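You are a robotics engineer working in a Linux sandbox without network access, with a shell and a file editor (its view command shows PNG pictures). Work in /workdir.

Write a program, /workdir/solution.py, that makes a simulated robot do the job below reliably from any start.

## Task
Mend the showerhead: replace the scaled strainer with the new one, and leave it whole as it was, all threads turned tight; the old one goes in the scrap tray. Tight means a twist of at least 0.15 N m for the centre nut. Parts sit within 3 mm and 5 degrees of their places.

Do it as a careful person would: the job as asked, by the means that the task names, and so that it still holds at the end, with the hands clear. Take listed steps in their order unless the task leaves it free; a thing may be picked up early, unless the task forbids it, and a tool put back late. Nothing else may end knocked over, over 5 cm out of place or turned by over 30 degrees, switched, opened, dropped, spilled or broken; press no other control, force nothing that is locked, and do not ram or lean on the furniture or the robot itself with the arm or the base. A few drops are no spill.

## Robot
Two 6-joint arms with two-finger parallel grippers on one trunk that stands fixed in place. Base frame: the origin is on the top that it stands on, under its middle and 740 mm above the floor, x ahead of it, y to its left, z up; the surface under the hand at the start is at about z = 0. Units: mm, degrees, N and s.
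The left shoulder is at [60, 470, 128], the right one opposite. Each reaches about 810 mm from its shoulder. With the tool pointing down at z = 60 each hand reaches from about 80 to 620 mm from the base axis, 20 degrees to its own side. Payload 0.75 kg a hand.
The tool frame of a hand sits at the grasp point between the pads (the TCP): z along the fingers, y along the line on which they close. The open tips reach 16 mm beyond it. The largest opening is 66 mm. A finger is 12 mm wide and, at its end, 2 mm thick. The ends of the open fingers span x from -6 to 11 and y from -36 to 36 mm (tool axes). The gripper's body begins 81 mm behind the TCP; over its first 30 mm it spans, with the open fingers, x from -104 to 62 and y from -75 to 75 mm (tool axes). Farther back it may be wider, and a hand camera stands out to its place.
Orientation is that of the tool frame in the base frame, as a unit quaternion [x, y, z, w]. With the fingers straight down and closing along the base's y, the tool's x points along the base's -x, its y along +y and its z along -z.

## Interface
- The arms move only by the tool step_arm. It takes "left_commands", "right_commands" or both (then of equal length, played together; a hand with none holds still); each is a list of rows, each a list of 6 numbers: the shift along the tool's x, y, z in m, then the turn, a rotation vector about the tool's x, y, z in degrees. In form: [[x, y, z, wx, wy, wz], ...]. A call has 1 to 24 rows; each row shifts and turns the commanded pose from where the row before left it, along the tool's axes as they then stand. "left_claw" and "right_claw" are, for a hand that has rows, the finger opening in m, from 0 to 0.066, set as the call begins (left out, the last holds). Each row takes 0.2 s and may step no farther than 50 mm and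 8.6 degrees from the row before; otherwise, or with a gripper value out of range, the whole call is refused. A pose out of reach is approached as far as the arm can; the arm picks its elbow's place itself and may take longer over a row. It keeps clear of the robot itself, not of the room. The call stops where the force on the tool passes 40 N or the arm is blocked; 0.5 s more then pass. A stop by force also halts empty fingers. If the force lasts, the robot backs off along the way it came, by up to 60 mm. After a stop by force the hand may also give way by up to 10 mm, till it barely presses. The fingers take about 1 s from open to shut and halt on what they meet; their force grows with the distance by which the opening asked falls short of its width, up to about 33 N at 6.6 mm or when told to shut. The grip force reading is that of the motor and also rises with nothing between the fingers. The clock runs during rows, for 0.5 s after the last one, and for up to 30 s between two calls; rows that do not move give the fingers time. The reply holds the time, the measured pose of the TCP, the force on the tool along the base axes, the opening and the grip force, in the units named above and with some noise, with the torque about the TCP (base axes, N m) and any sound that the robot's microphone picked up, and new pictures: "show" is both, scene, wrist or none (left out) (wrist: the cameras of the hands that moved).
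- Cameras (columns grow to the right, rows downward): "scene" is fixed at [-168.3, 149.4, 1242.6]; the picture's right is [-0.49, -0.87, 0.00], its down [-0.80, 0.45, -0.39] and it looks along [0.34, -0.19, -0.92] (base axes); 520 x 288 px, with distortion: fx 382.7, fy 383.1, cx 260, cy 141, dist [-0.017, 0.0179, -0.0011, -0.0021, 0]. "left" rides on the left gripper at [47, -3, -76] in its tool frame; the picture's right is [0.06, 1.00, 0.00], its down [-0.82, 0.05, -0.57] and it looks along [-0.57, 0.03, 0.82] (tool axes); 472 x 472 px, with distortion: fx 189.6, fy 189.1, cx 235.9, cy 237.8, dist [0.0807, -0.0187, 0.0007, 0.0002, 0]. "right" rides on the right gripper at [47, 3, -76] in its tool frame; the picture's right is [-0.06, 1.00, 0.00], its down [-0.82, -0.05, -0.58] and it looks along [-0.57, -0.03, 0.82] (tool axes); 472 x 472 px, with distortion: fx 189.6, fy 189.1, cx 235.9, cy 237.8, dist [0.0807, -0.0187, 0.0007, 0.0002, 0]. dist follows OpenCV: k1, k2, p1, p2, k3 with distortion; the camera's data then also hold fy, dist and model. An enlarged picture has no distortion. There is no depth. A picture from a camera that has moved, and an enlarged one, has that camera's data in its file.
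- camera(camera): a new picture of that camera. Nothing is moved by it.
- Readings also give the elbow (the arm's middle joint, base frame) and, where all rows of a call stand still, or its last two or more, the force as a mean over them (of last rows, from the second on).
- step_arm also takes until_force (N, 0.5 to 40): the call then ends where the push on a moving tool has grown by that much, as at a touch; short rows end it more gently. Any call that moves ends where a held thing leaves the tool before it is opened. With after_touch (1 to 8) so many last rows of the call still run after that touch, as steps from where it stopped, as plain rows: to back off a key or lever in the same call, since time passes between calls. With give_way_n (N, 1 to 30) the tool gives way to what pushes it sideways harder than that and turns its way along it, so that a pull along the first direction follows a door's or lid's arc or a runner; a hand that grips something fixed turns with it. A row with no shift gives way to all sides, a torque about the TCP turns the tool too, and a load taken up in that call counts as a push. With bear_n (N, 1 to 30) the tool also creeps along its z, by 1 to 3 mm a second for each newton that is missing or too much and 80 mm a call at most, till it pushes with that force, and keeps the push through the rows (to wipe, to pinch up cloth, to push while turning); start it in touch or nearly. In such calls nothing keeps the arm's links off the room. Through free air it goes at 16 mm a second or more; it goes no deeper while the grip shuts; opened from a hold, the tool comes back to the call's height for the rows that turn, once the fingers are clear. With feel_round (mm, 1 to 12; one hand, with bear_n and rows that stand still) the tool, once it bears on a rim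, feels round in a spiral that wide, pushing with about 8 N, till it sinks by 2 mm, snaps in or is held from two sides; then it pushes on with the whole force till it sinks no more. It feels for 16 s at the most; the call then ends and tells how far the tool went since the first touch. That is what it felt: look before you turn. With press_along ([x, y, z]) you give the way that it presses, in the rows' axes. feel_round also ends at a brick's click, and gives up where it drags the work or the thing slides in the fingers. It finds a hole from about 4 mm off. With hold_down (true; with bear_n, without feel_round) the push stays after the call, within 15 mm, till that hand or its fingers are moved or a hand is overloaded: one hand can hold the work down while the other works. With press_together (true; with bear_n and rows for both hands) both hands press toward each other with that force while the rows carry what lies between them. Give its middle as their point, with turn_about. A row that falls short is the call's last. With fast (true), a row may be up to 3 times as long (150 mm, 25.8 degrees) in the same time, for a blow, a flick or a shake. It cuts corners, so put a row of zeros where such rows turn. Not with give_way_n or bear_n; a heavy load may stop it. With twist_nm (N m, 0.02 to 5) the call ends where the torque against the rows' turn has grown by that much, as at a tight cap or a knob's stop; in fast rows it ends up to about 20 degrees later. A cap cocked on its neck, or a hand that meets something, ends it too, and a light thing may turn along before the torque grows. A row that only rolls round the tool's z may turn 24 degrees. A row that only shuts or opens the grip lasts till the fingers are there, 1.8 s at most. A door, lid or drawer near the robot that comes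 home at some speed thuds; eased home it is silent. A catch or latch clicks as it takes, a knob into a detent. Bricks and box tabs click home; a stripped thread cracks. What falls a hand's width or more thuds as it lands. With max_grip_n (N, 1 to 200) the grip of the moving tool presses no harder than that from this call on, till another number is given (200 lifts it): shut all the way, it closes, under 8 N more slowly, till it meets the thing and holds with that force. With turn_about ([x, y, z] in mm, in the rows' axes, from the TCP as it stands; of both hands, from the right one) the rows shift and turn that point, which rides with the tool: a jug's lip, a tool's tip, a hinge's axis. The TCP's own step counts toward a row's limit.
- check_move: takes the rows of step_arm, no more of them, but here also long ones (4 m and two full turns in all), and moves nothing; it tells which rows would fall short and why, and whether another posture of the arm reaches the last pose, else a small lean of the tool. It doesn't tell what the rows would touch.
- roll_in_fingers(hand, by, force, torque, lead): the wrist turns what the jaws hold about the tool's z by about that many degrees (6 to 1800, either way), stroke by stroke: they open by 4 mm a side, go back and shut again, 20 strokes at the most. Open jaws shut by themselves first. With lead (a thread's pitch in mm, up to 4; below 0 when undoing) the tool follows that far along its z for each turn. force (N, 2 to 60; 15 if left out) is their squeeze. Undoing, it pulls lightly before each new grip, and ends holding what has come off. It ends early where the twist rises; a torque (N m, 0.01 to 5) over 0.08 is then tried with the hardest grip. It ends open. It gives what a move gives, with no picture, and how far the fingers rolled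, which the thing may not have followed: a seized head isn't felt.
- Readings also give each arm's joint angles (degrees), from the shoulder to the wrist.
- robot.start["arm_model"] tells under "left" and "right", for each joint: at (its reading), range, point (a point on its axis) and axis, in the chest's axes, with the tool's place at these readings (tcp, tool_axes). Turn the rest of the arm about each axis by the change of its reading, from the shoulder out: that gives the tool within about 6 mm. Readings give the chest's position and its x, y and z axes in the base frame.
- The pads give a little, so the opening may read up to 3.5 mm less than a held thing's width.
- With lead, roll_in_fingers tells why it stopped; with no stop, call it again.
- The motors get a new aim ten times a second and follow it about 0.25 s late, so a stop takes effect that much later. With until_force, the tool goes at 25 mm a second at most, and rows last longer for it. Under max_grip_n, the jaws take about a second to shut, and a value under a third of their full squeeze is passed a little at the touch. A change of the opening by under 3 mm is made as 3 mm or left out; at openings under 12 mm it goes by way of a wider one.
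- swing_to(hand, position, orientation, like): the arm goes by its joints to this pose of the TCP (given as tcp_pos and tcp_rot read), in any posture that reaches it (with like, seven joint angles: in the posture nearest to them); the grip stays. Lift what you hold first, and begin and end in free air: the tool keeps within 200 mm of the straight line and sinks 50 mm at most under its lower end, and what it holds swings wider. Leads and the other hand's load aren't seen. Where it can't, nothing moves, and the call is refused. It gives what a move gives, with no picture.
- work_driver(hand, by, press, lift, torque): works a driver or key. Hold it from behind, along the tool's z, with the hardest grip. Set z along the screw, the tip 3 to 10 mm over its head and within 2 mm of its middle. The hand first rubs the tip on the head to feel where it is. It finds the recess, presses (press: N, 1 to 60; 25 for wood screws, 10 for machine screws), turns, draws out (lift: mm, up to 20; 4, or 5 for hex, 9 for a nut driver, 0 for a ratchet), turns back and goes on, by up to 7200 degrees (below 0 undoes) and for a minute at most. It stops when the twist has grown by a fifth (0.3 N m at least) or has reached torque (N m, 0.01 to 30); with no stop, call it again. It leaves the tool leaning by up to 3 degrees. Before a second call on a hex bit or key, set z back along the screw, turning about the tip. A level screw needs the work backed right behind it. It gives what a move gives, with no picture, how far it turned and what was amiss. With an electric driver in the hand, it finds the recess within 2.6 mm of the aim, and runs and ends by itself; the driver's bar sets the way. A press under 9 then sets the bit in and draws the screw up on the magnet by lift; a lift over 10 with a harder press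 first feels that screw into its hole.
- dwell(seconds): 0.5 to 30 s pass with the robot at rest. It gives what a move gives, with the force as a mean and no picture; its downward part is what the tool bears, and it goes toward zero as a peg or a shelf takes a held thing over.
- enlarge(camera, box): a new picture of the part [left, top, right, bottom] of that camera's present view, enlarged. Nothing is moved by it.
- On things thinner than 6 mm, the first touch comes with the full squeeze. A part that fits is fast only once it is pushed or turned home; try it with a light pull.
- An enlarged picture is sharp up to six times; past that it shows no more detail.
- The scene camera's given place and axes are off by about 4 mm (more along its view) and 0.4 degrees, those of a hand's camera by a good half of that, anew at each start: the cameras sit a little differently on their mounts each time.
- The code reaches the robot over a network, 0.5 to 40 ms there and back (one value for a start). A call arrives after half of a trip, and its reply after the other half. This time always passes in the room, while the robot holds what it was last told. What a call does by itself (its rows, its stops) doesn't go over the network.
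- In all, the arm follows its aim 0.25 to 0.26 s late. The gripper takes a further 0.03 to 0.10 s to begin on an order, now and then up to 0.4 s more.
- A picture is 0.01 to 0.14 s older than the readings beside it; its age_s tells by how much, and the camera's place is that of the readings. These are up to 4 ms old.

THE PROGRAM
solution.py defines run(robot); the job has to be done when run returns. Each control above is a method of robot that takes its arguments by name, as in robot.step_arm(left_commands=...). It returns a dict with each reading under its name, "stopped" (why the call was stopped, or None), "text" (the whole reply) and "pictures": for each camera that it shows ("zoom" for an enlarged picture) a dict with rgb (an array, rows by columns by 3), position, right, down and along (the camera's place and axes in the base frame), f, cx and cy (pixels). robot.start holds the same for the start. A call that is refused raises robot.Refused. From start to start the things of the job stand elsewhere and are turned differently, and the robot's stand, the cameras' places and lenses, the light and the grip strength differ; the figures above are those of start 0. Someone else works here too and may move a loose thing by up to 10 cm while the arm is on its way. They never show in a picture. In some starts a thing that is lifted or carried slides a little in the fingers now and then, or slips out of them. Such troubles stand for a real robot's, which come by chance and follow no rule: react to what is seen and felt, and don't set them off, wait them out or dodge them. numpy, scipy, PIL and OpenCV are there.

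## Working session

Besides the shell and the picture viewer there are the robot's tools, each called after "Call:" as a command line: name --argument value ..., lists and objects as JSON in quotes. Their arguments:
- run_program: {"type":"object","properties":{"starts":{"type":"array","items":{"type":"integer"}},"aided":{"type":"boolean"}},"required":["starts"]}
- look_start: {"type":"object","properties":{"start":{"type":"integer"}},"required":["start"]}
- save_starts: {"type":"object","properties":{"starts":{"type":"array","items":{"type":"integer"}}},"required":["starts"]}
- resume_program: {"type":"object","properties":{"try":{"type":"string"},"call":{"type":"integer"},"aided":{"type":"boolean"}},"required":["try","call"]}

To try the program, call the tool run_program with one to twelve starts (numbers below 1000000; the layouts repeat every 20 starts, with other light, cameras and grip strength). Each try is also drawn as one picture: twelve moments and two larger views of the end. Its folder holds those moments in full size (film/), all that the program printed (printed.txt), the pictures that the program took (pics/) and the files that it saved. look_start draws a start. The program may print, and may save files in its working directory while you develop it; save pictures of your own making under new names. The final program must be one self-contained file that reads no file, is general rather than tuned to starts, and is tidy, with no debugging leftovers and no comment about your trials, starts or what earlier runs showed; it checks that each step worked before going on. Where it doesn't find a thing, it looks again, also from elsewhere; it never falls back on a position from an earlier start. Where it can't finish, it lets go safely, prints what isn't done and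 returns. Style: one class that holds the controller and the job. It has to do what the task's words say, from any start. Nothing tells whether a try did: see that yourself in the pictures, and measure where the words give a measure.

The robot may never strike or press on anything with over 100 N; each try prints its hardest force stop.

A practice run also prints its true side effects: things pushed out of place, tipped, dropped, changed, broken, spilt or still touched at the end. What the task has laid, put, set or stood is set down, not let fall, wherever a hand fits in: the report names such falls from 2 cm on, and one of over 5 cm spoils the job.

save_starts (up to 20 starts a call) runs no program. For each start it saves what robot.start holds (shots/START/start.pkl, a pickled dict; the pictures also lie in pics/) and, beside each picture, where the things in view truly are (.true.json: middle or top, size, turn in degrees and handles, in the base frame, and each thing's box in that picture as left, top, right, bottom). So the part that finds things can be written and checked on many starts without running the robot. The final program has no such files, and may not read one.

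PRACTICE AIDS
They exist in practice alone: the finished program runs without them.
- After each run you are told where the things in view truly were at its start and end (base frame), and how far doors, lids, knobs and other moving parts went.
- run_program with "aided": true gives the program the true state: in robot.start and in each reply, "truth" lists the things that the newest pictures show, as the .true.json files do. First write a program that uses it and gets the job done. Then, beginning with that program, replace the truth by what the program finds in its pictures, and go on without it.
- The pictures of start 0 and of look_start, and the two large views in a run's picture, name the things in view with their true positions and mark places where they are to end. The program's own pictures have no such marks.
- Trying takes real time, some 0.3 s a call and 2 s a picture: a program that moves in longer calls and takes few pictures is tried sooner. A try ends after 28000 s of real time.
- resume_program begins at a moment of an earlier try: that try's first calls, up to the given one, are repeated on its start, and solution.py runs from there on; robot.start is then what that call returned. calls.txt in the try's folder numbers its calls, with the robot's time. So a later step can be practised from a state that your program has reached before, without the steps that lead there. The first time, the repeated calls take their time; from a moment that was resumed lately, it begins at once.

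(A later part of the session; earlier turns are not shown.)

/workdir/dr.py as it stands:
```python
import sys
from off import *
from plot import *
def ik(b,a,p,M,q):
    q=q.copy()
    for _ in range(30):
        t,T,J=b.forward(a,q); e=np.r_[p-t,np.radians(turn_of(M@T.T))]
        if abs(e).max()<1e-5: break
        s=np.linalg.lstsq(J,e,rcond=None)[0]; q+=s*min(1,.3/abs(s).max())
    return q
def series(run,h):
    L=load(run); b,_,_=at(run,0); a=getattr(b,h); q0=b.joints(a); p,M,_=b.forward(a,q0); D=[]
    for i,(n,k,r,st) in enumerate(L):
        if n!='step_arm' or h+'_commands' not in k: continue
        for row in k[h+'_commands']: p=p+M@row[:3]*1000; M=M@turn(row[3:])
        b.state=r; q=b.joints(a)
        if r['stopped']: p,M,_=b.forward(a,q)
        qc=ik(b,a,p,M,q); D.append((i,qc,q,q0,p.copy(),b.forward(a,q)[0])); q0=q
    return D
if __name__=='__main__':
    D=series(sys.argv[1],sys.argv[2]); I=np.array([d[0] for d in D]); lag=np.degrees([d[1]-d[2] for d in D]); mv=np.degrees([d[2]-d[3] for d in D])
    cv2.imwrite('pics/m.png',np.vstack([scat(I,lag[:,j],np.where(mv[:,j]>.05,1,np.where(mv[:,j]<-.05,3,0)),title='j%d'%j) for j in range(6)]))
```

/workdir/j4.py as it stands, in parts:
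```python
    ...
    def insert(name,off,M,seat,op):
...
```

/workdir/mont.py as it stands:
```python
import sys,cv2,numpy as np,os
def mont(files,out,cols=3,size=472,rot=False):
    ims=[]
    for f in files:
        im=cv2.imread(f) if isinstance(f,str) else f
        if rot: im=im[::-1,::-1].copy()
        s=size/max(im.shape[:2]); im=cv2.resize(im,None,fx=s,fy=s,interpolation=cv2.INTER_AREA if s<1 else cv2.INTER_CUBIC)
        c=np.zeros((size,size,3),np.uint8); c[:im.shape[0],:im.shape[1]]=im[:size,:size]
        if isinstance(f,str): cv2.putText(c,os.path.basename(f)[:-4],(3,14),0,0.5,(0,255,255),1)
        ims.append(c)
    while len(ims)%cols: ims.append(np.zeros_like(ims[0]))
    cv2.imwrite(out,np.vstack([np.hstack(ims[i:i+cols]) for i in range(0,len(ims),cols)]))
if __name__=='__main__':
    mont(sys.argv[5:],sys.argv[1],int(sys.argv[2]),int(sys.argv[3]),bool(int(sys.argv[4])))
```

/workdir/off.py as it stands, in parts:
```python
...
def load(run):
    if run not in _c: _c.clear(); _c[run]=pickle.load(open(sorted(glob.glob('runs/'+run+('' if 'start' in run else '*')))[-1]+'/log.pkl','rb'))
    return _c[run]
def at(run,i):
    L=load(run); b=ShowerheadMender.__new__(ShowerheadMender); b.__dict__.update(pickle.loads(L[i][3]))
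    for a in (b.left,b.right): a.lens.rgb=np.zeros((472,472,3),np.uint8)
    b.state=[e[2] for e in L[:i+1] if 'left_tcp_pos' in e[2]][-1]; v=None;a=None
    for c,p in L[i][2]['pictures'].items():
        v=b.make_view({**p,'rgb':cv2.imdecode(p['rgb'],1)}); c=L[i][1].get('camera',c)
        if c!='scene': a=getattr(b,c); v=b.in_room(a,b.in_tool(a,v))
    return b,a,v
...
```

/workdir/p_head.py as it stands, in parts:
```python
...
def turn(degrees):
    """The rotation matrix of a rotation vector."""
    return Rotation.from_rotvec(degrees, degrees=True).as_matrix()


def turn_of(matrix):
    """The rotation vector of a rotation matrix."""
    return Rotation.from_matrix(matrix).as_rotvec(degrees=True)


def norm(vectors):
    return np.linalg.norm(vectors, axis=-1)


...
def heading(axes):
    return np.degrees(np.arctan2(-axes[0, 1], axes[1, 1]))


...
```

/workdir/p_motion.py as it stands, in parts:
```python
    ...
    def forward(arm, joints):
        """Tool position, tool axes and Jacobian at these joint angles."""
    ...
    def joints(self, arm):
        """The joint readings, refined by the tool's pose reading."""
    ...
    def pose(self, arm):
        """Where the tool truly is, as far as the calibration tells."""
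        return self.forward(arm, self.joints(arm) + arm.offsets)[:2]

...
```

View /workdir/pics/m.png

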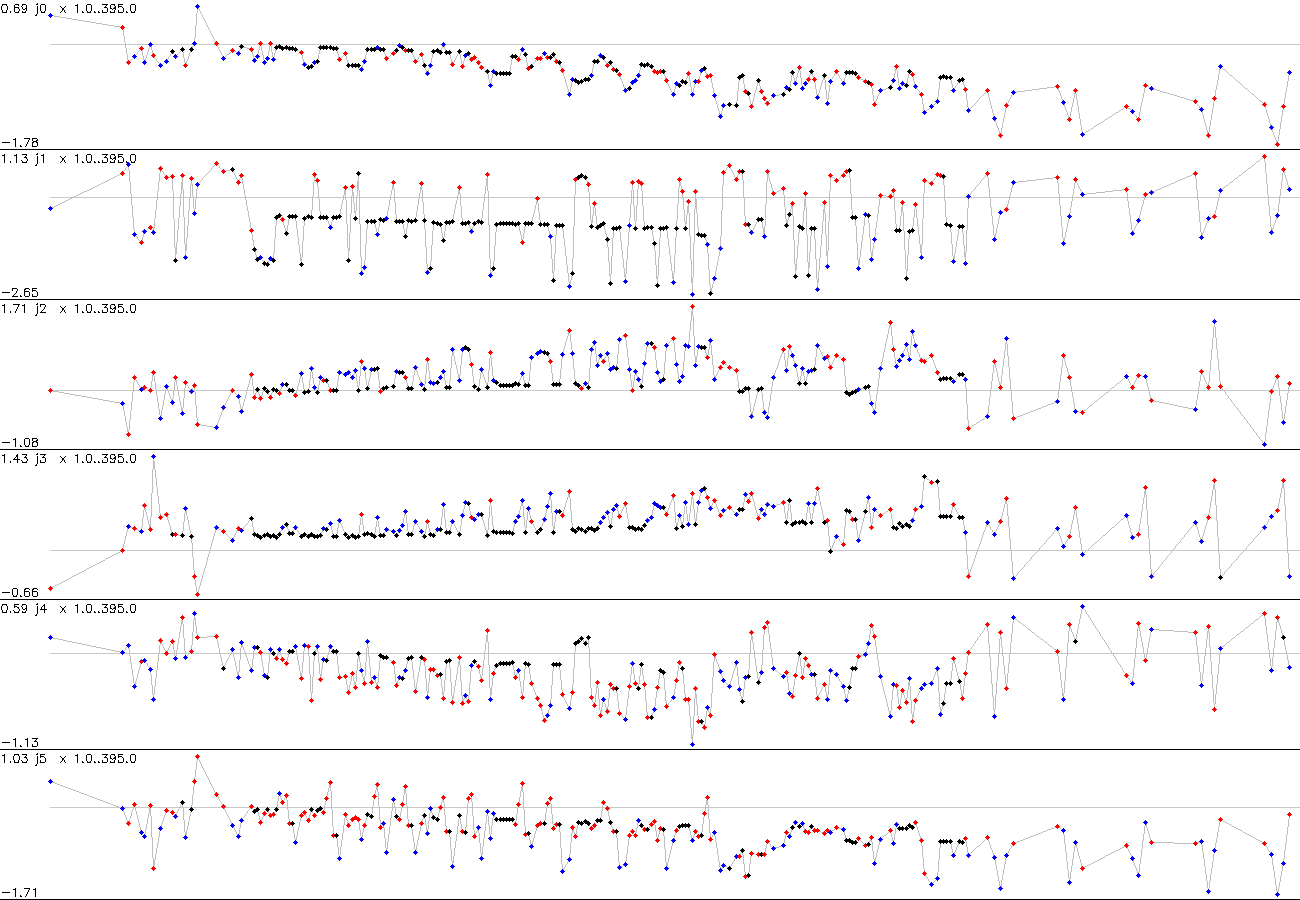

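```bash
cd /workdir && grep == runs/015_start0/out.txt runs/015_start4/out.txt runs/015_start7/out.txt; python3 dr.py 015_start0 right; cp pics/m.png pics/a.png;  python3 dr.py 015_start4 right; cp pics/m.png pics/b.png; python3 -c "
import cv2,numpy as np
cv2.imwrite('pics/m.png',cv2.resize(np.hstack([cv2.imread('pics/a.png'),cv2.imread('pics/b.png')]),None,fx=.75,fy=1,interpolation=cv2.INTER_AREA))"
```

```text
runs/015_start0/out.txt:== 0 t 0.0 survey
runs/015_start0/out.txt:== 45 t 95.3 take_stock
runs/015_start0/out.txt:== 84 t 147.5 remove centre nut
runs/015_start0/out.txt:== 295 t 435.9 remove spray plate
runs/015_start0/out.txt:== 387 t 602.4 withdraw left
runs/015_start0/out.txt:== 388 t 606.3 withdraw right
runs/015_start4/out.txt:== 0 t 0.0 survey
runs/015_start4/out.txt:== 48 t 95.8 take_stock
runs/015_start4/out.txt:== 88 t 155.3 remove centre nut
runs/015_start4/out.txt:== 221 t 344.4 remove spray plate
runs/015_start4/out.txt:== 313 t 514.3 withdraw left
runs/015_start4/out.txt:== 314 t 518.2 withdraw right
runs/015_start7/out.txt:== 0 t 0.0 survey
runs/015_start7/out.txt:== 59 t 100.0 take_stock
runs/015_start7/out.txt:== 72 t 123.8 remove centre nut
runs/015_start7/out.txt:== 343 t 507.4 withdraw left
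runs/015_start7/out.txt:== 348 t 518.5 withdraw right
```

View /workdir/pics/m.png

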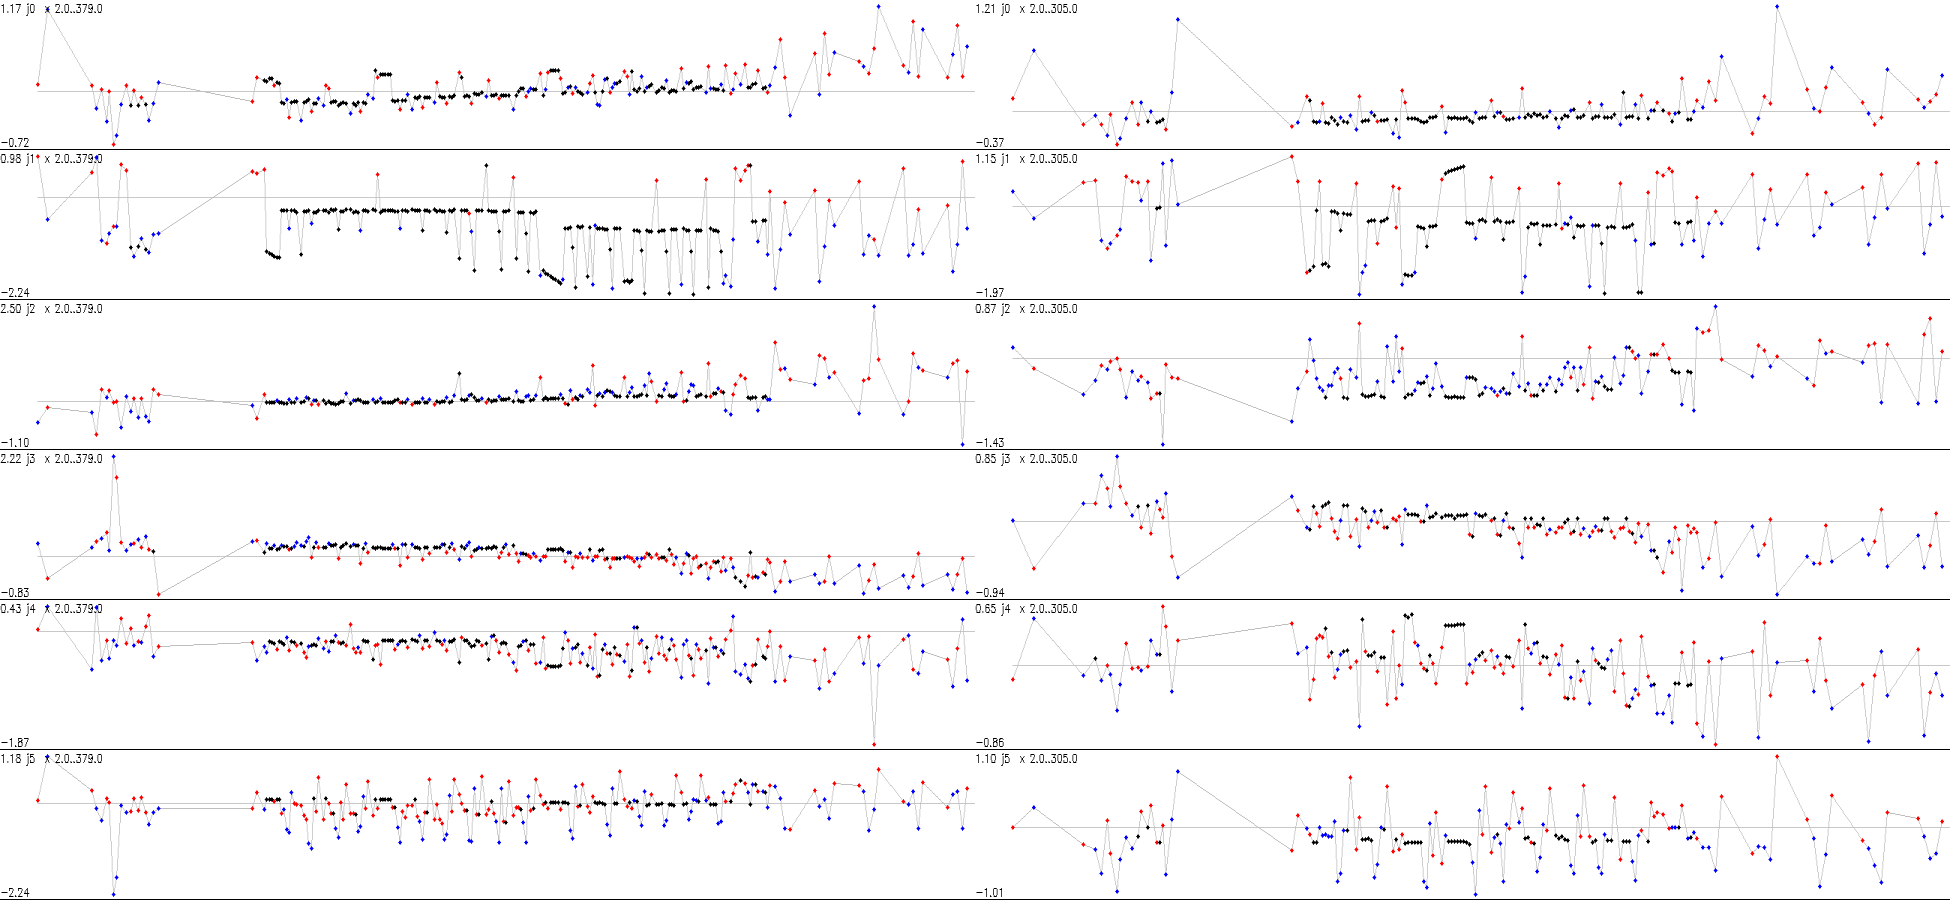

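```bash
cd /workdir && cat > dr2.py <<'E'
from dr import *
for run,h in (('015_start1','left'),('015_start0','right'),('015_start4','right'),('015_start0','left')):
    D=series(run,h); b,_,_=at(run,0); a=getattr(b,h); L=load(run)
    X=[]
    for i,qc,q,q0,p,t in D:
        M=b.forward(a,qc)[1]; T=b.forward(a,q)[1]
        X.append(np.r_[i,L[i][2]['time'],p-t,turn_of(M@T.T),np.degrees(qc-q)])
    print(run,h)
    for part in np.array_split(np.array(X),10 if len(X)>100 else 4): print(part.mean(0))
E
python3 dr2.py; python3 - <<'E'
import sys; sys.path.insert(0,'/workdir')
import os; os.chdir('/workdir')
from off import *
L=load('015_start1')
for i in range(179,196):
    n,k,r,_=L[i]
    if n=='step_arm': print(i,len(k['left_commands']),np.array(k['left_commands'][0])*[1e3,1e3,1e3,1,1,1],np.array(k['left_commands'][-1])*[1e3,1e3,1e3,1,1,1],r['left_tcp_pos'],r['left_joint angles'],r['left_finger_gap'])
print(L[185][2]['text'])
E
```

```text
015_start1 left
[43.2  87.35  0.37 -0.25  2.45 -0.34  0.07  0.04 -0.09 -0.19 -0.13  0.27  0.   -0.11]
[ 80.52 146.18   0.41   0.19   6.79  -0.82  -0.16   0.01  -0.15  -0.78   0.07   0.26  -0.08  -0.15]
[107.56 182.51   0.65   0.57   4.8   -0.7   -0.05  -0.01  -0.2   -0.67   0.26   0.3   -0.23  -0.23]
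[135.04 221.38   1.21   0.99   5.75  -0.84  -0.02   0.04  -0.32  -0.8    0.3    0.39  -0.25  -0.28]
[162.16 257.88   1.51   1.42   3.76  -0.7    0.13   0.04  -0.39  -0.66   0.44   0.45  -0.32  -0.36]
[188.88 292.75   2.44   1.83   5.03  -0.93   0.05   0.05  -0.52  -0.86   0.55   0.5   -0.47  -0.47]
[217.   330.76   3.06   2.26   2.94  -0.81   0.22   0.19  -0.8   -0.57   0.41   0.67  -0.39  -0.76]
[248.56 372.9    2.94   2.93   4.53  -0.77   0.02   0.19  -0.66  -0.69   0.31   0.47  -0.23  -0.54]
[280.38 417.6    3.21   2.62   1.47  -0.55   0.21   0.23  -0.75  -0.46   0.46   0.51  -0.41  -0.68]
[349.   554.59   3.29   4.01   0.52  -0.15   0.19   0.12  -1.11  -0.17   0.09   0.31   0.01  -0.88]
015_start0 right
[46.42 91.61 -0.12  0.61  3.83  0.64 -0.12  0.   -0.05 -0.43 -0.12  0.33 -0.14 -0.17]
[109.25 184.48   0.45   0.64   4.65   0.79  -0.13   0.03  -0.11  -0.56   0.     0.22  -0.22  -0.17]
[135.22 220.6    0.01   0.74   2.48   0.53  -0.05   0.05  -0.04  -0.3    0.02   0.19  -0.21  -0.12]
[160.26 254.28   0.39   0.32   3.2    0.56  -0.11   0.14  -0.09  -0.41   0.04   0.15  -0.18  -0.25]
[185.78 289.75   0.05   0.5    3.33   0.61  -0.13   0.13  -0.04  -0.44   0.07   0.15  -0.24  -0.19]
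[210.74 322.25  -0.49   0.99  10.05   1.4   -0.61   0.17   0.09  -1.27   0.12   0.04  -0.37  -0.09]
[235.3  352.87  -0.37   0.31   8.28   1.13  -0.57   0.1    0.07  -1.14   0.25  -0.03  -0.37  -0.02]
[260.3  387.26  -0.26   0.12   6.53   0.91  -0.5    0.04   0.06  -0.95   0.27  -0.07  -0.36   0.03]
[286.91 425.23  -0.08  -0.31   4.35   0.63  -0.62   0.07   0.12  -0.72   0.26  -0.31  -0.4    0.18]
[342.39 522.15  -2.07  -0.51  -0.02  -0.01  -0.67   0.36   0.46  -0.7    0.7   -0.45  -0.52   0.02]
015_start4 right
[35.   68.69  0.61  0.75  2.3   0.35 -0.15  0.06 -0.05 -0.07 -0.32  0.19 -0.01 -0.18]
[ 90.24 161.     0.83   0.59   5.1    0.44  -0.29   0.12   0.01  -0.3   -0.41   0.     0.16  -0.09]
[117.88 200.73   1.31   0.54   6.23   0.67  -0.47   0.04  -0.09  -0.47  -0.37   0.02   0.02  -0.12]
[135.69 223.92   0.87   0.49   7.41   0.7   -0.46   0.22  -0.07  -0.55  -0.44   0.05   0.17  -0.28]
[152.75 245.68   1.16   0.83   2.11   0.25  -0.18   0.15  -0.05   0.08  -0.53   0.01   0.16  -0.19]
[170.31 271.36   1.25   0.64   7.53   0.7   -0.62   0.05  -0.04  -0.56  -0.45  -0.09   0.08  -0.08]
[187.94 296.19   1.31   0.72   7.03   0.76  -0.66   0.17  -0.04  -0.58  -0.33  -0.08  -0.09  -0.21]
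[205.94 323.49   0.85  -0.05   3.82   0.39  -0.55   0.14   0.    -0.36  -0.07  -0.22  -0.22  -0.09]
[229.5  359.71   1.19   0.54   1.63   0.17  -0.58   0.26   0.08  -0.26  -0.04  -0.29  -0.24  -0.15]
[281.   456.12   0.48   0.37  -0.25  -0.16  -0.42   0.29   0.22  -0.    -0.04  -0.38  -0.2   -0.14]
015_start0 left
[30.5  60.36 -0.01 -0.17  0.79 -0.16  0.26 -0.14 -0.06  0.13 -0.27  0.32  0.04 -0.29]
[ 72.75 133.43  -0.27  -0.48   0.21  -0.12   0.15  -0.06  -0.05   0.04  -0.1    0.28  -0.01  -0.22]
[242.6  371.91  -0.57  -1.18   2.68  -0.01   0.02  -0.2    0.29  -0.07  -0.47  -0.01   0.33   0.03]
[366.   565.95  -0.34  -0.16   0.31   0.3   -0.    -0.28   0.21   0.15  -0.36  -0.19   0.32  -0.07]
179 2 [ -0.25   0.08 -14.31   1.07   0.73   0.36] [0. 0. 0. 0. 0. 0.] [314.0, 9.2, 135.1] [61.1, 37.3, 0.0, 52.0, 0.2, 91.6, 135.6] 25.5
180 1 [ 0.26 -0.43 12.42 -0.97 -1.06 -0.  ] [ 0.26 -0.43 12.42 -0.97 -1.06 -0.  ] [313.9, 8.9, 136.7] [61.2, 37.3, 0.0, 51.6, -0.1, 91.8, 135.8] 25.5
181 2 [0. 0. 0. 0. 0. 0.] [0. 0. 0. 0. 0. 0.] [313.9, 9.0, 136.6] [61.2, 37.3, 0.0, 51.6, -0.2, 91.8, 135.8] 42.2
182 13 [0. 0. 0. 0. 0. 0.] [-0.   -0.06  0.    0.02  0.   22.55] [313.0, 7.7, 139.9] [61.3, 37.3, 0.0, 51.0, 0.0, 92.1, -134.1] 42.2
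184 5 [ -0.12   0.51 -10.88  -0.7    0.74  -0.66] [0. 0. 0. 0. 0. 0.] [311.8, 9.1, 129.9] [61.1, 36.0, 0.0, 55.2, 0.7, 88.5, -134.7] 42.2
185 2 [ 0.55 -0.54  8.14  1.29 -0.78 -0.68] [0. 0. 0. 0. 0. 0.] [311.1, 9.7, 132.3] [61.1, 35.9, 0.0, 54.9, 0.7, 89.1, -134.5] 42.2
186 2 [ 1.08  0.7  10.59  0.7  -0.67 -0.21] [0. 0. 0. 0. 0. 0.] [312.4, 9.5, 130.3] [61.0, 36.1, 0.0, 55.0, 0.7, 88.8, -134.4] 42.2
187 2 [ -0.9   -1.12 -10.91  -0.62   0.61  -0.12] [0. 0. 0. 0. 0. 0.] [312.5, 10.4, 131.7] [60.9, 36.1, 0.0, 54.7, 0.7, 89.3, -134.2] 42.2
188 2 [ 1.1   0.77 11.07  0.7  -0.71 -0.22] [0. 0. 0. 0. 0. 0.] [313.5, 10.3, 131.5] [60.8, 36.2, 0.0, 54.6, 0.7, 89.3, -134.3] 42.2
189 2 [-1.79  0.96  0.14  0.18 -0.17  0.31] [0. 0. 0. 0. 0. 0.] [313.5, 10.3, 130.4] [60.9, 36.3, 0.0, 54.6, 0.7, 89.3, -134.3] 42.2
190 1 [ -0.29   0.01 -11.15  -0.88   0.85   0.02] [ -0.29   0.01 -11.15  -0.88   0.85   0.02] [313.8, 9.7, 132.6] [60.9, 36.3, 0.0, 54.1, 0.7, 89.5, -134.2] 42.2
191 2 [0. 0. 0. 0. 0. 0.] [0. 0. 0. 0. 0. 0.] [314.1, 9.9, 134.9] [60.9, 36.3, 0.0, 53.7, 0.6, 89.9, -134.2] 25.5
192 6 [0. 0. 0. 0. 0. 0.] [ 0.    0.01 -0.   -0.   -0.   -4.  ] [314.0, 9.8, 134.9] [60.9, 36.3, 0.0, 53.7, 0.6, 89.9, -114.3] 25.5
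193 14 [-0.07 -0.02 -4.   -0.4   0.18  0.01] [  0.02   0.05  -0.    -0.02  -0.   -19.23] [314.1, 9.9, 134.4] [61.0, 36.3, 0.0, 53.8, 0.4, 89.8, 135.6] 25.5
194 2 [  0.39  -0.34 -14.31   1.21   0.7    0.24] [0. 0. 0. 0. 0. 0.] [314.0, 9.8, 135.6] [61.1, 36.3, 0.0, 53.6, 0.0, 90.1, 135.9] 25.5
195 1 [-0.02  0.06 13.11 -0.87 -1.37 -0.16] [-0.02  0.06 13.11 -0.87 -1.37 -0.16] [314.0, 9.7, 135.9] [61.2, 36.3, 0.0, 53.5, -0.3, 90.1, 136.0] 25.5
time: 288.2
left_tcp_pos: [311.1, 9.7, 132.3]
left_tcp_rot: [0.991, -0.135, -0.005, 0.004]
left_force: [-5.0, 10.2, -4.9]
left_ft_torque: [-0.25, -0.17, -0.02]
left_finger_gap: 42.2
left_finger_force: 0.0
left_joint angles: [61.1, 35.9, 0.0, 54.9, 0.7, 89.1, -134.5]
left_elbow: [168.1, 274.0, 336.0]
right_tcp_pos: [245.5, -436.9, 259.0]
right_tcp_rot: [-0.136, 0.991, -0.004, -0.009]
right_force: [7.4, 2.6, 4.4]
right_ft_torque: [-0.01, -0.27, -0.01]
right_finger_gap: 66.1
right_finger_force: 0.0
right_joint angles: [10.6, -31.2, 0.0, 112.9, -0.4, 99.4, -5.2]
right_elbow: [-43.2, -488.9, 415.1]
left joints allow a turn about the tool's z of: [40.0, -310.0]
chest position: [0.0, 0.1, 128.0]
chest axes: [[1.0, 0.0, 0.0], [0.0, 1.0, 0.0], [0.0, 0.0, 1.0]]
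```

```bash
cd /workdir && ls runs/015_start1; cat runs/015_start1/printed.txt | head -30; python3 - <<'E'
from off import *
for run in ('015_start1','015_start0','015_start4'):
    L=load(run); last=None
    for i in range(45,len(L)-1):
        if L[i][0]!='enlarge': continue
        h=pickle.loads(L[i+1][3])['head']
        if last is None or (h!=last).any():
            t=[(t['name'][:10],t['centre']) for t in L[i][2].get('truth',[]) if 'centre' in t and 'shower' in t['name']]
            print(i,L[i][2]['time'],h,t)
        last=h
E
```

```text
calls.txt
film
film.png
log.pkl
out.txt
pics
printed.txt
solution.py
315 scrap free_spot : there is no room for the scaled strainer on the board
337 scrap free_spot : there is no room for the scaled strainer on the board
359 scrap free_spot : there is no room for the scaled strainer on the board
381 scrap free_spot : there is no room for the scaled strainer on the board
403 scrap free_spot : there is no room for the scaled strainer on the board
Not done: lay the scaled strainer in the tray; fit the new strainer; refit the water spreader; refit the spray plate; start the centre nut; tighten the centre nut.Traceback (most recent call last):
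  File "<stdin>", line 9, in <module>
KeyError: 'time'
```

```bash
cd /workdir && python3 - <<'E'
from off import *
import json
for run in ('015_start1','015_start0','015_start4'):
    L=load(run); last=None
    T=json.load(open(glob.glob('shots/%s/pics/*scene*.true.json'%run[9:])[0])); T=T if isinstance(T,list) else T.get('things',T)
    print([(t['name'],t.get('centre')) for t in T])
    for i in range(45,len(L)-1):
        if L[i][0]!='enlarge': continue
        h=pickle.loads(L[i+1][3])['head']
        if last is None or (h!=last).any():
            b,a,v=at(run,i)
            print(i,b.state['time'],h,'plate yaw %.1f'%heading(pickle.loads(L[i+1][3])['plate'].axes),'yaw %.0f'%heading(b.pose(a)[1]))
        last=h
E
```

```text
[('new strainer', [344.0, 207.0, 18.0]), ('spray plate', [315.0, 10.0, 97.0]), ('centre nut', [315.0, 10.0, 112.0]), ('scrap tray', None), ('showerhead', [315.0, 10.0, 63.0]), ('scrap tray', [395.0, -190.0, 24.0]), ('showerhead work board', [325.0, 10.0, 6.0]), ('showerhead leaflet', [599.0, -3.0, 133.0])]
45 91.6 [315.17  11.76   0.  ] plate yaw -0.0 yaw 179
63 124.6 [315.28  11.47   0.  ] plate yaw 0.1 yaw 164
64 124.6 [315.17  11.65   0.  ] plate yaw 0.2 yaw 164
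80 146.7 [315.    11.83   0.  ] plate yaw 0.1 yaw 164
94 165.0 [315.03  11.9    0.  ] plate yaw -0.0 yaw 164
109 184.8 [315.35  12.12   0.  ] plate yaw 0.7 yaw 165
118 198.2 [315.21  12.07   0.  ] plate yaw 0.6 yaw 164
130 215.0 [315.54  12.98   0.  ] plate yaw 1.3 yaw 165
139 228.2 [315.86  12.98   0.  ] plate yaw 1.4 yaw 165
155 248.4 [316.    12.92   0.  ] plate yaw 1.8 yaw 165
165 263.1 [315.92  13.05   0.  ] plate yaw 1.7 yaw 165
183 285.6 [315.97  13.1    0.  ] plate yaw 1.7 yaw 165
198 305.3 [316.01  12.74   0.  ] plate yaw 1.9 yaw 165
232 351.4 [316.16  12.84   0.  ] plate yaw 2.0 yaw -61
266 396.9 [316.19  12.53   0.  ] plate yaw 96.0 yaw -61
[('new strainer', [292.0, 85.0, 18.0]), ('spray plate', [265.0, -40.0, 97.0]), ('centre nut', [265.0, -40.0, 112.0]), ('scrap tray', None), ('scrap tray', [345.0, -240.0, 24.0]), ('showerhead', [265.0, -40.0, 63.0]), ('showerhead leaflet', [539.0, -29.0, 133.0]), ('showerhead work board', [275.0, -40.0, 6.0])]
45 95.3 [258.57 -38.26   0.  ] plate yaw -0.0 yaw -55
92 162.6 [258.56 -38.34   0.  ] plate yaw 0.2 yaw -70
93 162.6 [258.56 -38.35   0.  ] plate yaw 0.2 yaw -70
108 183.1 [258.8  -38.76   0.  ] plate yaw 0.1 yaw -70
117 196.1 [258.76 -38.63   0.  ] plate yaw -0.3 yaw -69
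128 211.3 [258.69 -38.67   0.  ] plate yaw -0.2 yaw -69
137 224.5 [258.71 -38.52   0.  ] plate yaw -0.2 yaw -69
153 244.0 [258.67 -38.73   0.  ] plate yaw -0.1 yaw -70
162 257.2 [258.69 -38.75   0.  ] plate yaw -0.2 yaw -69
172 271.1 [258.57 -38.74   0.  ] plate yaw -0.1 yaw -69
183 286.4 [258.74 -38.78   0.  ] plate yaw -0.4 yaw -69
194 301.2 [258.55 -39.04   0.  ] plate yaw -0.5 yaw -69
205 316.3 [258.61 -39.23   0.  ] plate yaw -0.4 yaw -69
224 339.1 [258.55 -39.13   0.  ] plate yaw -0.3 yaw -69
239 358.1 [258.29 -39.14   0.  ] plate yaw -0.4 yaw -69
252 375.5 [258.21 -38.94   0.  ] plate yaw 0.0 yaw -69
262 389.4 [258.52 -39.18   0.  ] plate yaw -0.1 yaw -69
272 403.9 [258.59 -39.25   0.  ] plate yaw -0.3 yaw -69
[('new strainer', [485.0, -4.0, 18.0]), ('spray plate', [365.0, -40.0, 97.0]), ('centre nut', [365.0, -40.0, 112.0]), ('scrap tray', None), ('showerhead', [365.0, -40.0, 63.0]), ('scrap tray', [445.0, -240.0, 24.0]), ('showerhead work board', [375.0, -40.0, 6.0]), ('showerhead leaflet', [647.0, -69.0, 133.0])]
45 89.2 [361.23 -48.97   0.  ] plate yaw -0.0 yaw 54
48 95.8 [367.1  -48.08   0.  ] plate yaw -0.0 yaw -66
96 171.8 [367.2  -48.21   0.  ] plate yaw -0.5 yaw -81
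97 171.8 [367.18 -48.24   0.  ] plate yaw -0.5 yaw -81
113 194.2 [366.94 -47.89   0.  ] plate yaw -0.5 yaw -80
125 211.0 [366.79 -47.86   0.  ] plate yaw -0.5 yaw -80
141 231.9 [366.85 -47.81   0.  ] plate yaw -0.5 yaw -80
157 252.2 [367.03 -47.91   0.  ] plate yaw -0.6 yaw -80
166 265.6 [366.76 -47.96   0.  ] plate yaw -0.6 yaw -81
178 282.4 [366.59 -48.07   0.  ] plate yaw -0.5 yaw -80
189 297.8 [366.81 -47.71   0.  ] plate yaw -0.5 yaw -80
199 312.7 [366.69 -48.1    0.  ] plate yaw -0.5 yaw -80
```

```bash
cd /workdir && cat > dr3.py <<'E'
from dr import *
run,h,lo,hi=sys.argv[1],sys.argv[2],int(sys.argv[3]),int(sys.argv[4])
D=series(run,h); b,_,_=at(run,0); a=getattr(b,h); L=load(run)
R=[]
for i,qc,q,q0,p,t in D:
    if lo<=i<hi:
        M=b.forward(a,qc)[1]; T=b.forward(a,q)[1]
        R.append((tuple(np.round(t/30)),i,'%d t%.0f n%d'%(i,L[i][2]['time'],len(L[i][1][h+'_commands'])),t.round(0),p-t,turn_of(M@T.T),np.degrees(qc-q)))
for r in (sorted(R,key=lambda r:r[:2]) if len(sys.argv)>5 else R): print(*r[2:])
E
python3 dr3.py 015_start1 left 289 403 s; python3 dr3.py 015_start1 right 0 403 s
```

```text
303 t457 n14 [195. 281. 293.] [2.75 4.79 1.42] [-0.34  0.23 -0.08] [-1.63 -0.42  0.06  0.44  0.26 -1.61]
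325 t504 n14 [197. 280. 293.] [1.79 5.51 0.65] [-0.02  0.18 -0.19] [-1.35 -0.52  0.27  0.21  0.36 -1.48]
347 t550 n14 [197. 280. 293.] [1.45 5.81 0.89] [-0.09  0.17 -0.06] [-1.35 -0.63  0.31  0.23  0.37 -1.35]
369 t596 n14 [196. 280. 292.] [2.19 5.24 1.95] [-0.43  0.24 -0.14] [-1.63 -0.57  0.07  0.5   0.33 -1.66]
391 t642 n14 [196. 279. 293.] [1.98 5.98 0.52] [-0.16  0.56 -0.07] [-1.78 -0.5   0.29  0.6   0.45 -1.71]
290 t429 n1 [241. 106.  76.] [2.7  1.26 4.07] [-0.93  0.    0.19] [-0.64 -0.79  0.33  0.5  -0.35 -0.66]
291 t431 n2 [240. 107.  76.] [2.99 0.63 4.09] [-1.11 -0.1   0.16] [-0.63 -0.79  0.33  0.49 -0.56 -0.7 ]
292 t433 n9 [240. 106. 157.] [ 3.69  3.21 11.69] [-1.76 -0.64  0.24] [-0.8  -1.82  0.23  0.26 -0.25 -0.61]
299 t450 n16 [247. 128. 291.] [ 4.46  0.52 -1.72] [0.22 0.58 0.12] [-0.82  0.64 -0.52  0.42  0.36 -0.59]
321 t497 n16 [248. 129. 292.] [ 4.4   0.19 -2.6 ] [0.14 0.44 0.28] [-0.74  0.55 -0.22  0.33  0.02 -0.38]
343 t543 n16 [247. 127. 291.] [ 5.5   1.99 -2.76] [-0.08  0.54  0.24] [-1.11  0.2   0.27  0.53 -0.27 -0.75]
365 t589 n16 [247. 128. 291.] [ 5.71  1.13 -2.48] [0.26 0.6  0.2 ] [-1.02  0.65 -0.38  0.42  0.26 -0.71]
387 t635 n16 [246. 130. 290.] [ 7.31 -0.38 -2.2 ] [0.31 0.55 0.27] [-1.08  1.13 -1.08  0.34  0.5  -0.72]
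293 t436 n14 [247. 428. 262.] [3.08 4.89 3.85] [ 0.28 -0.82  0.29] [-1.18  0.03 -0.76 -0.4   0.   -0.95]
307 t466 n16 [247. 428. 260.] [1.77 4.11 1.47] [0.48 0.19 0.19] [-0.86  0.42 -0.56 -0.43  0.45 -0.72]
329 t513 n16 [248. 426. 259.] [0.47 5.62 1.98] [0.12 0.16 0.38] [-1.6   0.07 -0.43 -0.06  0.59 -1.21]
351 t559 n16 [248. 428. 261.] [0.64 3.92 0.56] [0.43 0.12 0.15] [-0.78  0.14 -0.21 -0.39  0.29 -0.68]
373 t605 n16 [248. 429. 262.] [ 0.57  2.67 -1.12] [0.45 0.25 0.22] [-0.39  0.2   0.08 -0.41  0.06 -0.23]
395 t652 n16 [248. 429. 262.] [ 1.33  2.86 -1.52] [0.42 0.11 0.44] [-0.5   0.22  0.14 -0.39 -0.18 -0.14]
305 t462 n15 [295.  34. 291.] [ 5.3   4.06 -2.46] [-0.08  0.61 -0.12] [-1.08 -0.34  1.06  0.79 -0.44 -0.94]
327 t508 n14 [296.  37. 290.] [ 5.02  1.06 -1.83] [-0.09  0.5  -0.09] [-0.82  0.48 -0.42  0.64  0.15 -0.68]
349 t555 n14 [298.  37. 290.] [ 2.71  1.34 -2.16] [-0.18  0.86  0.1 ] [-0.72  0.09  0.29  0.95 -0.09 -0.28]
371 t601 n14 [298.  36. 290.] [ 3.53  3.25 -2.5 ] [-0.32  0.8  -0.24] [-0.96 -0.52  1.39  1.06 -0.7  -0.86]
393 t647 n14 [295.  38. 290.] [ 6.41  0.77 -2.99] [-0.17  0.82 -0.36] [-1.11  0.76 -0.64  1.06  0.2  -1.1 ]
301 t453 n8 [336. 199. 294.] [4.17 7.39 4.78] [-0.93 -0.78  0.21] [-1.32 -1.16  0.59  0.24 -0.79 -0.98]
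323 t500 n8 [338. 199. 294.] [2.42 7.42 4.82] [-0.77 -0.74  0.51] [-1.04 -1.27  0.71  0.06 -0.58 -0.45]
345 t546 n8 [337. 200. 291.] [3.92 6.71 6.44] [-0.88 -0.77  0.13] [-1.2  -1.    0.07  0.2  -0.38 -1.01]
367 t592 n8 [338. 200. 292.] [3.29 7.38 5.25] [-0.74 -0.67  0.43] [-1.16 -1.09  0.4   0.12 -0.4  -0.67]
389 t638 n8 [337. 199. 291.] [4.27 7.5  6.41] [-1.02 -0.45  0.44] [-1.48 -0.96 -0.01  0.51 -0.21 -0.92]
312 t478 n14 [ 199. -291.  292.] [-1.69 -0.57 -1.66] [-0.48  0.55  0.27] [ 0.12  0.12  0.24  0.16  0.35 -0.12]
334 t524 n14 [ 199. -290.  291.] [-2.1  -1.99 -0.72] [-0.15  0.19  0.27] [ 0.07 -0.41  0.46  0.06  0.17 -0.19]
356 t570 n14 [ 200. -289.  292.] [-3.62 -2.71 -1.71] [-0.28  0.25  0.29] [ 0.3  -0.63  0.83  0.03  0.17  0.01]
378 t617 n14 [ 200. -291.  290.] [-2.81 -1.16  0.1 ] [-0.21  0.26  0.45] [ 0.32 -0.28  0.2   0.08  0.39 -0.12]
400 t663 n14 [ 200. -290.  291.] [-3.45 -1.21 -0.94] [-0.32  0.29  0.31] [ 0.48 -0.32  0.44  0.04  0.31  0.18]
7 t9 n13 [217. -31. 251.] [ 0.49  1.6  -7.43] [-0.63  0.58  0.23] [-0.26  0.67  0.25  0.57 -0.4  -0.35]
23 t41 n17 [ 246. -436.  261.] [-2.5  -0.02 -0.74] [-0.56  0.08 -0.1 ] [ 0.7  -0.36  0.38 -0.53  0.17  0.71]
53 t110 n12 [ 246. -437.  259.] [-2.81 -0.53  0.47] [-0.73  0.1   0.11] [ 0.74 -0.38  0.16 -0.7   0.46  0.52]
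298 t446 n12 [ 244. -436.  260.] [-1.24 -1.48 -0.49] [-0.69  0.2  -0.08] [ 0.3  -0.08  0.16 -0.64  0.26  0.28]
320 t493 n12 [ 243. -438.  262.] [-1.44  0.56 -1.81] [-0.89  0.45  0.02] [ 1.09  0.1   0.3  -0.79  0.22  0.95]
342 t539 n12 [ 244. -437.  259.] [-2.86 -0.63  0.26] [-0.52  0.22 -0.25] [ 0.46 -0.33  0.17 -0.46  0.49  0.64]
364 t585 n12 [ 245. -437.  260.] [-3.21 -1.23 -0.33] [-0.51  0.19 -0.09] [ 0.31 -0.46  0.37 -0.46  0.38  0.32]
386 t632 n12 [ 245. -438.  261.] [-4.11 -0.43 -0.86] [-0.86  0.22  0.04] [ 0.96 -0.56  0.54 -0.8   0.41  0.79]
49 t104 n16 [ 252. -137.  287.] [ 0.42  1.92 -2.1 ] [-0.34  0.3  -0.14] [ 0.03  0.63 -0.43  0.1   0.25  0.19]
294 t440 n16 [ 251. -137.  287.] [ 1.45  1.74 -2.56] [-0.21  0.43 -0.05] [-0.2   0.65 -0.36  0.27  0.1  -0.1 ]
308 t470 n16 [ 251. -139.  289.] [ 1.76  3.25 -4.13] [-0.35  0.51 -0.11] [-0.14  1.   -0.52  0.28  0.07  0.03]
316 t487 n15 [ 252. -139.  288.] [-1.88 -2.57  4.25] [ 0.89  0.18 -0.29] [-0.26 -0.95  0.4   0.62 -0.13  0.18]
330 t517 n16 [ 251. -137.  288.] [ 1.06  2.1  -4.38] [-0.44  0.6  -0.15] [-0.15  0.8  -0.2   0.32  0.08  0.07]
338 t533 n15 [ 252. -139.  288.] [-2.32 -3.53  4.35] [ 0.76 -0.06 -0.34] [-0.13 -1.18  0.69  0.34 -0.19  0.3 ]
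352 t563 n16 [ 251. -139.  288.] [ 0.55  3.23 -4.26] [-0.39  0.44 -0.03] [ 0.06  0.86 -0.31  0.2   0.    0.13]
360 t579 n15 [ 251. -138.  287.] [-1.44 -3.77  5.09] [ 0.92 -0.03 -0.52] [-0.31 -1.18  0.55  0.45 -0.17  0.31]
374 t609 n16 [ 250. -138.  287.] [ 1.66  2.13 -3.06] [-0.22  0.3  -0.01] [-0.14  0.67 -0.29  0.16 -0.05 -0.09]
382 t625 n15 [ 251. -138.  288.] [-1.35 -4.33  4.08] [ 0.65 -0.17 -0.31] [-0.23 -1.21  0.79  0.18 -0.22  0.13]
396 t655 n16 [ 250. -138.  287.] [ 2.04  1.88 -2.73] [-0.4   0.43 -0.09] [-0.22  0.85 -0.59  0.18  0.3  -0.1 ]
2 t5 n7 [ 249. -129.  289.] [-2.92 -4.07  5.66] [ 0.58 -0.13  0.03] [-0.   -1.19  0.48  0.17  0.15  0.01]
18 t33 n24 [280. -62. 170.] [-0.32 -2.24  5.2 ] [ 0.9  -0.05  0.3 ] [-0.42 -1.    0.49  1.71 -0.38 -1.81]
19 t34 n2 [280. -61. 167.] [-0.17 -2.04  5.49] [ 0.87 -0.09  0.19] [-0.37 -0.96  0.39  1.63 -0.25 -1.68]
13 t18 n18 [275. -70. 213.] [-0.82 -1.54  4.54] [ 0.8  -0.24  0.14] [-0.12 -0.85  0.41  0.37 -0.39 -0.37]
15 t23 n24 [277. -71. 214.] [-0.91 -2.12  7.79] [ 1.21 -0.06 -0.57] [-0.25 -1.23  0.37  0.5  -0.24  0.33]
16 t27 n18 [277. -69. 213.] [-2.03 -2.13  5.65] [ 1.07 -0.41  0.07] [ 0.04 -1.24  0.77  0.17 -0.67 -0.05]
314 t482 n15 [301. -47. 287.] [-0.42  1.86 -4.91] [-0.1   0.43  0.24] [ 0.01  0.21  0.64  0.36 -0.54 -0.11]
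336 t528 n14 [301. -46. 286.] [ 0.02  1.13 -4.88] [-0.29  0.28  0.27] [ 0.01  0.18  0.66  0.14 -0.45 -0.22]
358 t575 n14 [300. -47. 286.] [ 0.13  2.17 -4.82] [-0.16  0.3   0.38] [ 0.02  0.38  0.34  0.23 -0.43 -0.29]
380 t621 n14 [302. -46. 286.] [-1.15  1.39 -5.27] [-0.14  0.22  0.39] [ 0.14 -0.17  1.34  0.16 -0.93 -0.21]
402 t667 n14 [301. -48. 285.] [-0.09  2.58 -4.38] [-0.1   0.23  0.33] [ 0.09  0.41  0.21  0.18 -0.42 -0.18]
21 t37 n10 [309. -11. 197.] [ 0.75  1.49 -3.91] [-0.28  0.39 -0.02] [-0.08  0.74 -0.52  0.22  0.21 -0.04]
310 t473 n8 [ 342. -209.  289.] [-2.07 -3.52  2.57] [ 0.35 -0.88 -0.02] [ 0.1  -1.3   1.2  -0.42 -0.73  0.17]
332 t520 n8 [ 341. -209.  288.] [-1.9  -3.14  4.05] [ 0.39 -0.73 -0.24] [ 0.06 -1.08  0.62 -0.31 -0.27  0.29]
354 t566 n8 [ 342. -209.  289.] [-2.61 -3.61  3.08] [ 0.4  -0.48 -0.02] [-0.03 -1.19  0.91 -0.08 -0.33  0.04]
376 t612 n8 [ 341. -209.  288.] [-1.92 -3.48  3.65] [ 0.33 -0.89 -0.04] [ 0.1  -1.22  0.89 -0.45 -0.49  0.14]
398 t658 n8 [ 340. -212.  290.] [-0.5  -1.28  2.37] [ 0.45 -0.53 -0.03] [-0.02 -0.64  0.37 -0.09 -0.42  0.07]
11 t13 n16 [331. -85. 249.] [ 0.87  3.45 -1.87] [-0.36  0.35  0.08] [ 0.24  0.97 -1.09 -0.09  0.5   0.41]
51 t107 n11 [ 384. -201.  204.] [ 1.2  -0.42 -9.03] [-0.45  0.65 -0.11] [-0.19  0.78  0.64  0.09 -0.62 -0.08]
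296 t443 n11 [ 385. -201.  205.] [ 0.29 -0.39 -9.12] [-0.68  0.69  0.04] [-0.03  0.76  0.65 -0.07 -0.45 -0.06]
318 t489 n11 [ 384. -202.  204.] [ 0.8  -0.47 -8.93] [-0.62  0.93  0.1 ] [-0.21  0.92  0.4   0.18 -0.21 -0.33]
340 t536 n11 [ 384. -202.  203.] [ 0.29 -1.34 -8.64] [-0.6   0.87  0.03] [-0.23  0.7   0.63  0.15 -0.28 -0.27]
362 t582 n11 [ 382. -202.  202.] [ 1.48 -0.46 -7.53] [-0.47  0.59  0.07] [-0.21  0.77  0.37  0.06 -0.39 -0.28]
384 t628 n11 [ 385. -203.  202.] [-1.69  0.14 -7.9 ] [-0.65  0.75 -0.05] [ 0.19  0.54  0.7  -0.06 -0.24  0.25]
```

```bash
cd /workdir && cat > dr4.py <<'E'
from dr import *
def ser(run,h,rule):
    L=load(run); b,_,_=at(run,0); a=getattr(b,h); p,M,_=b.forward(a,b.joints(a)); X=[]
    for i,(n,k,r,st) in enumerate(L):
        if n!='step_arm' or h+'_commands' not in k: continue
        for row in k[h+'_commands']: p,M=rule(p,M,np.array(row[:3])*1000,np.array(row[3:]))
        t=np.array(r[h+'_tcp_pos']); T=Rotation.from_quat(r[h+'_tcp_rot']).as_matrix()
        X.append(np.r_[p-t,turn_of(M@T.T)])
    return np.array([x.mean(0) for x in np.array_split(np.array(X),5)])
rules=dict(
 plain=lambda p,M,s,w:(p+M@s,M@turn(w)),
 after=lambda p,M,s,w:(p+M@turn(w)@s,M@turn(w)),
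 mid=lambda p,M,s,w:(p+M@turn(w/2)@s,M@turn(w)),
 r1=lambda p,M,s,w:(p+M@s.round(1),M@turn(w.round(2))),
 zero=lambda p,M,s,w:(p+M@s*(abs(w[2])<8.6),M@turn(w)),
 small=lambda p,M,s,w:(p+M@s*(norm(s)>.1),M@turn(w)),
)
for run,h in (('015_start1','left'),('015_start0','right'),('015_start4','right')):
    for n,f in rules.items(): print(run,n,*ser(run,h,f)[:,:2])
E
python3 dr4.py
```

```text
015_start1 plain [0.37 0.01] [0.89 0.81] [1.96 1.65] [3.   2.56] [3.23 3.38]
015_start1 after [-49.72 -22.84] [-69.76 -22.79] [-71.58 -17.11] [-65.86  -6.72] [-121.8     7.15]
015_start1 mid [-24.76 -11.43] [-34.53 -10.9 ] [-34.91  -7.64] [-31.53  -1.85] [-59.55   5.92]
015_start1 r1 [-0.16 -0.32] [-0.58 -0.57] [-0.57 -0.73] [-0.29 -0.65] [-0.47 -0.12]
015_start1 zero [ 0.36 -0.03] [0.88 0.55] [1.98 1.15] [2.95 1.84] [3.16 2.63]
015_start1 small [0.61 0.38] [1.13 1.2 ] [2.16 2.08] [3.12 2.9 ] [3.33 3.7 ]
015_start0 plain [0.15 0.61] [0.2  0.52] [-0.23  0.71] [-0.32  0.18] [-1.1  -0.45]
015_start0 after [20.23 14.63] [28.83 17.88] [27.5  15.75] [26.   11.69] [-11.07  -0.89]
015_start0 mid [10.33  7.48] [14.68  9.01] [13.8   8.03] [13.    5.73] [-6.17 -1.43]
015_start0 r1 [-0.52  0.51] [-0.51  0.34] [-0.77  0.56] [-0.73  0.02] [-0.96 -0.49]
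015_start0 zero [0.17 0.63] [0.31 0.66] [-0.05  0.99] [-0.09  0.56] [-0.74  0.03]
015_start0 small [0.07 0.61] [0.13 0.52] [-0.3   0.72] [-0.4   0.18] [-1.1  -0.43]
015_start4 plain [0.69 0.74] [1.15 0.5 ] [1.2  0.76] [1.1  0.37] [0.85 0.49]
015_start4 after [18.61  3.08] [31.45 -6.03] [30.03 -7.87] [25.35 -9.45] [-18.79 -17.56]
015_start4 mid [9.79 1.84] [16.5  -2.86] [15.81 -3.65] [13.4  -4.68] [-9.24 -9.39]
015_start4 r1 [-0.48  0.06] [-0.19 -0.15] [-0.17  0.06] [-0.42 -0.35] [-0.58 -0.06]
015_start4 zero [0.69 0.74] [1.26 0.5 ] [1.41 0.81] [1.48 0.46] [1.35 0.55]
015_start4 small [0.69 0.74] [1.18 0.47] [1.24 0.74] [1.17 0.33] [0.99 0.41]
```

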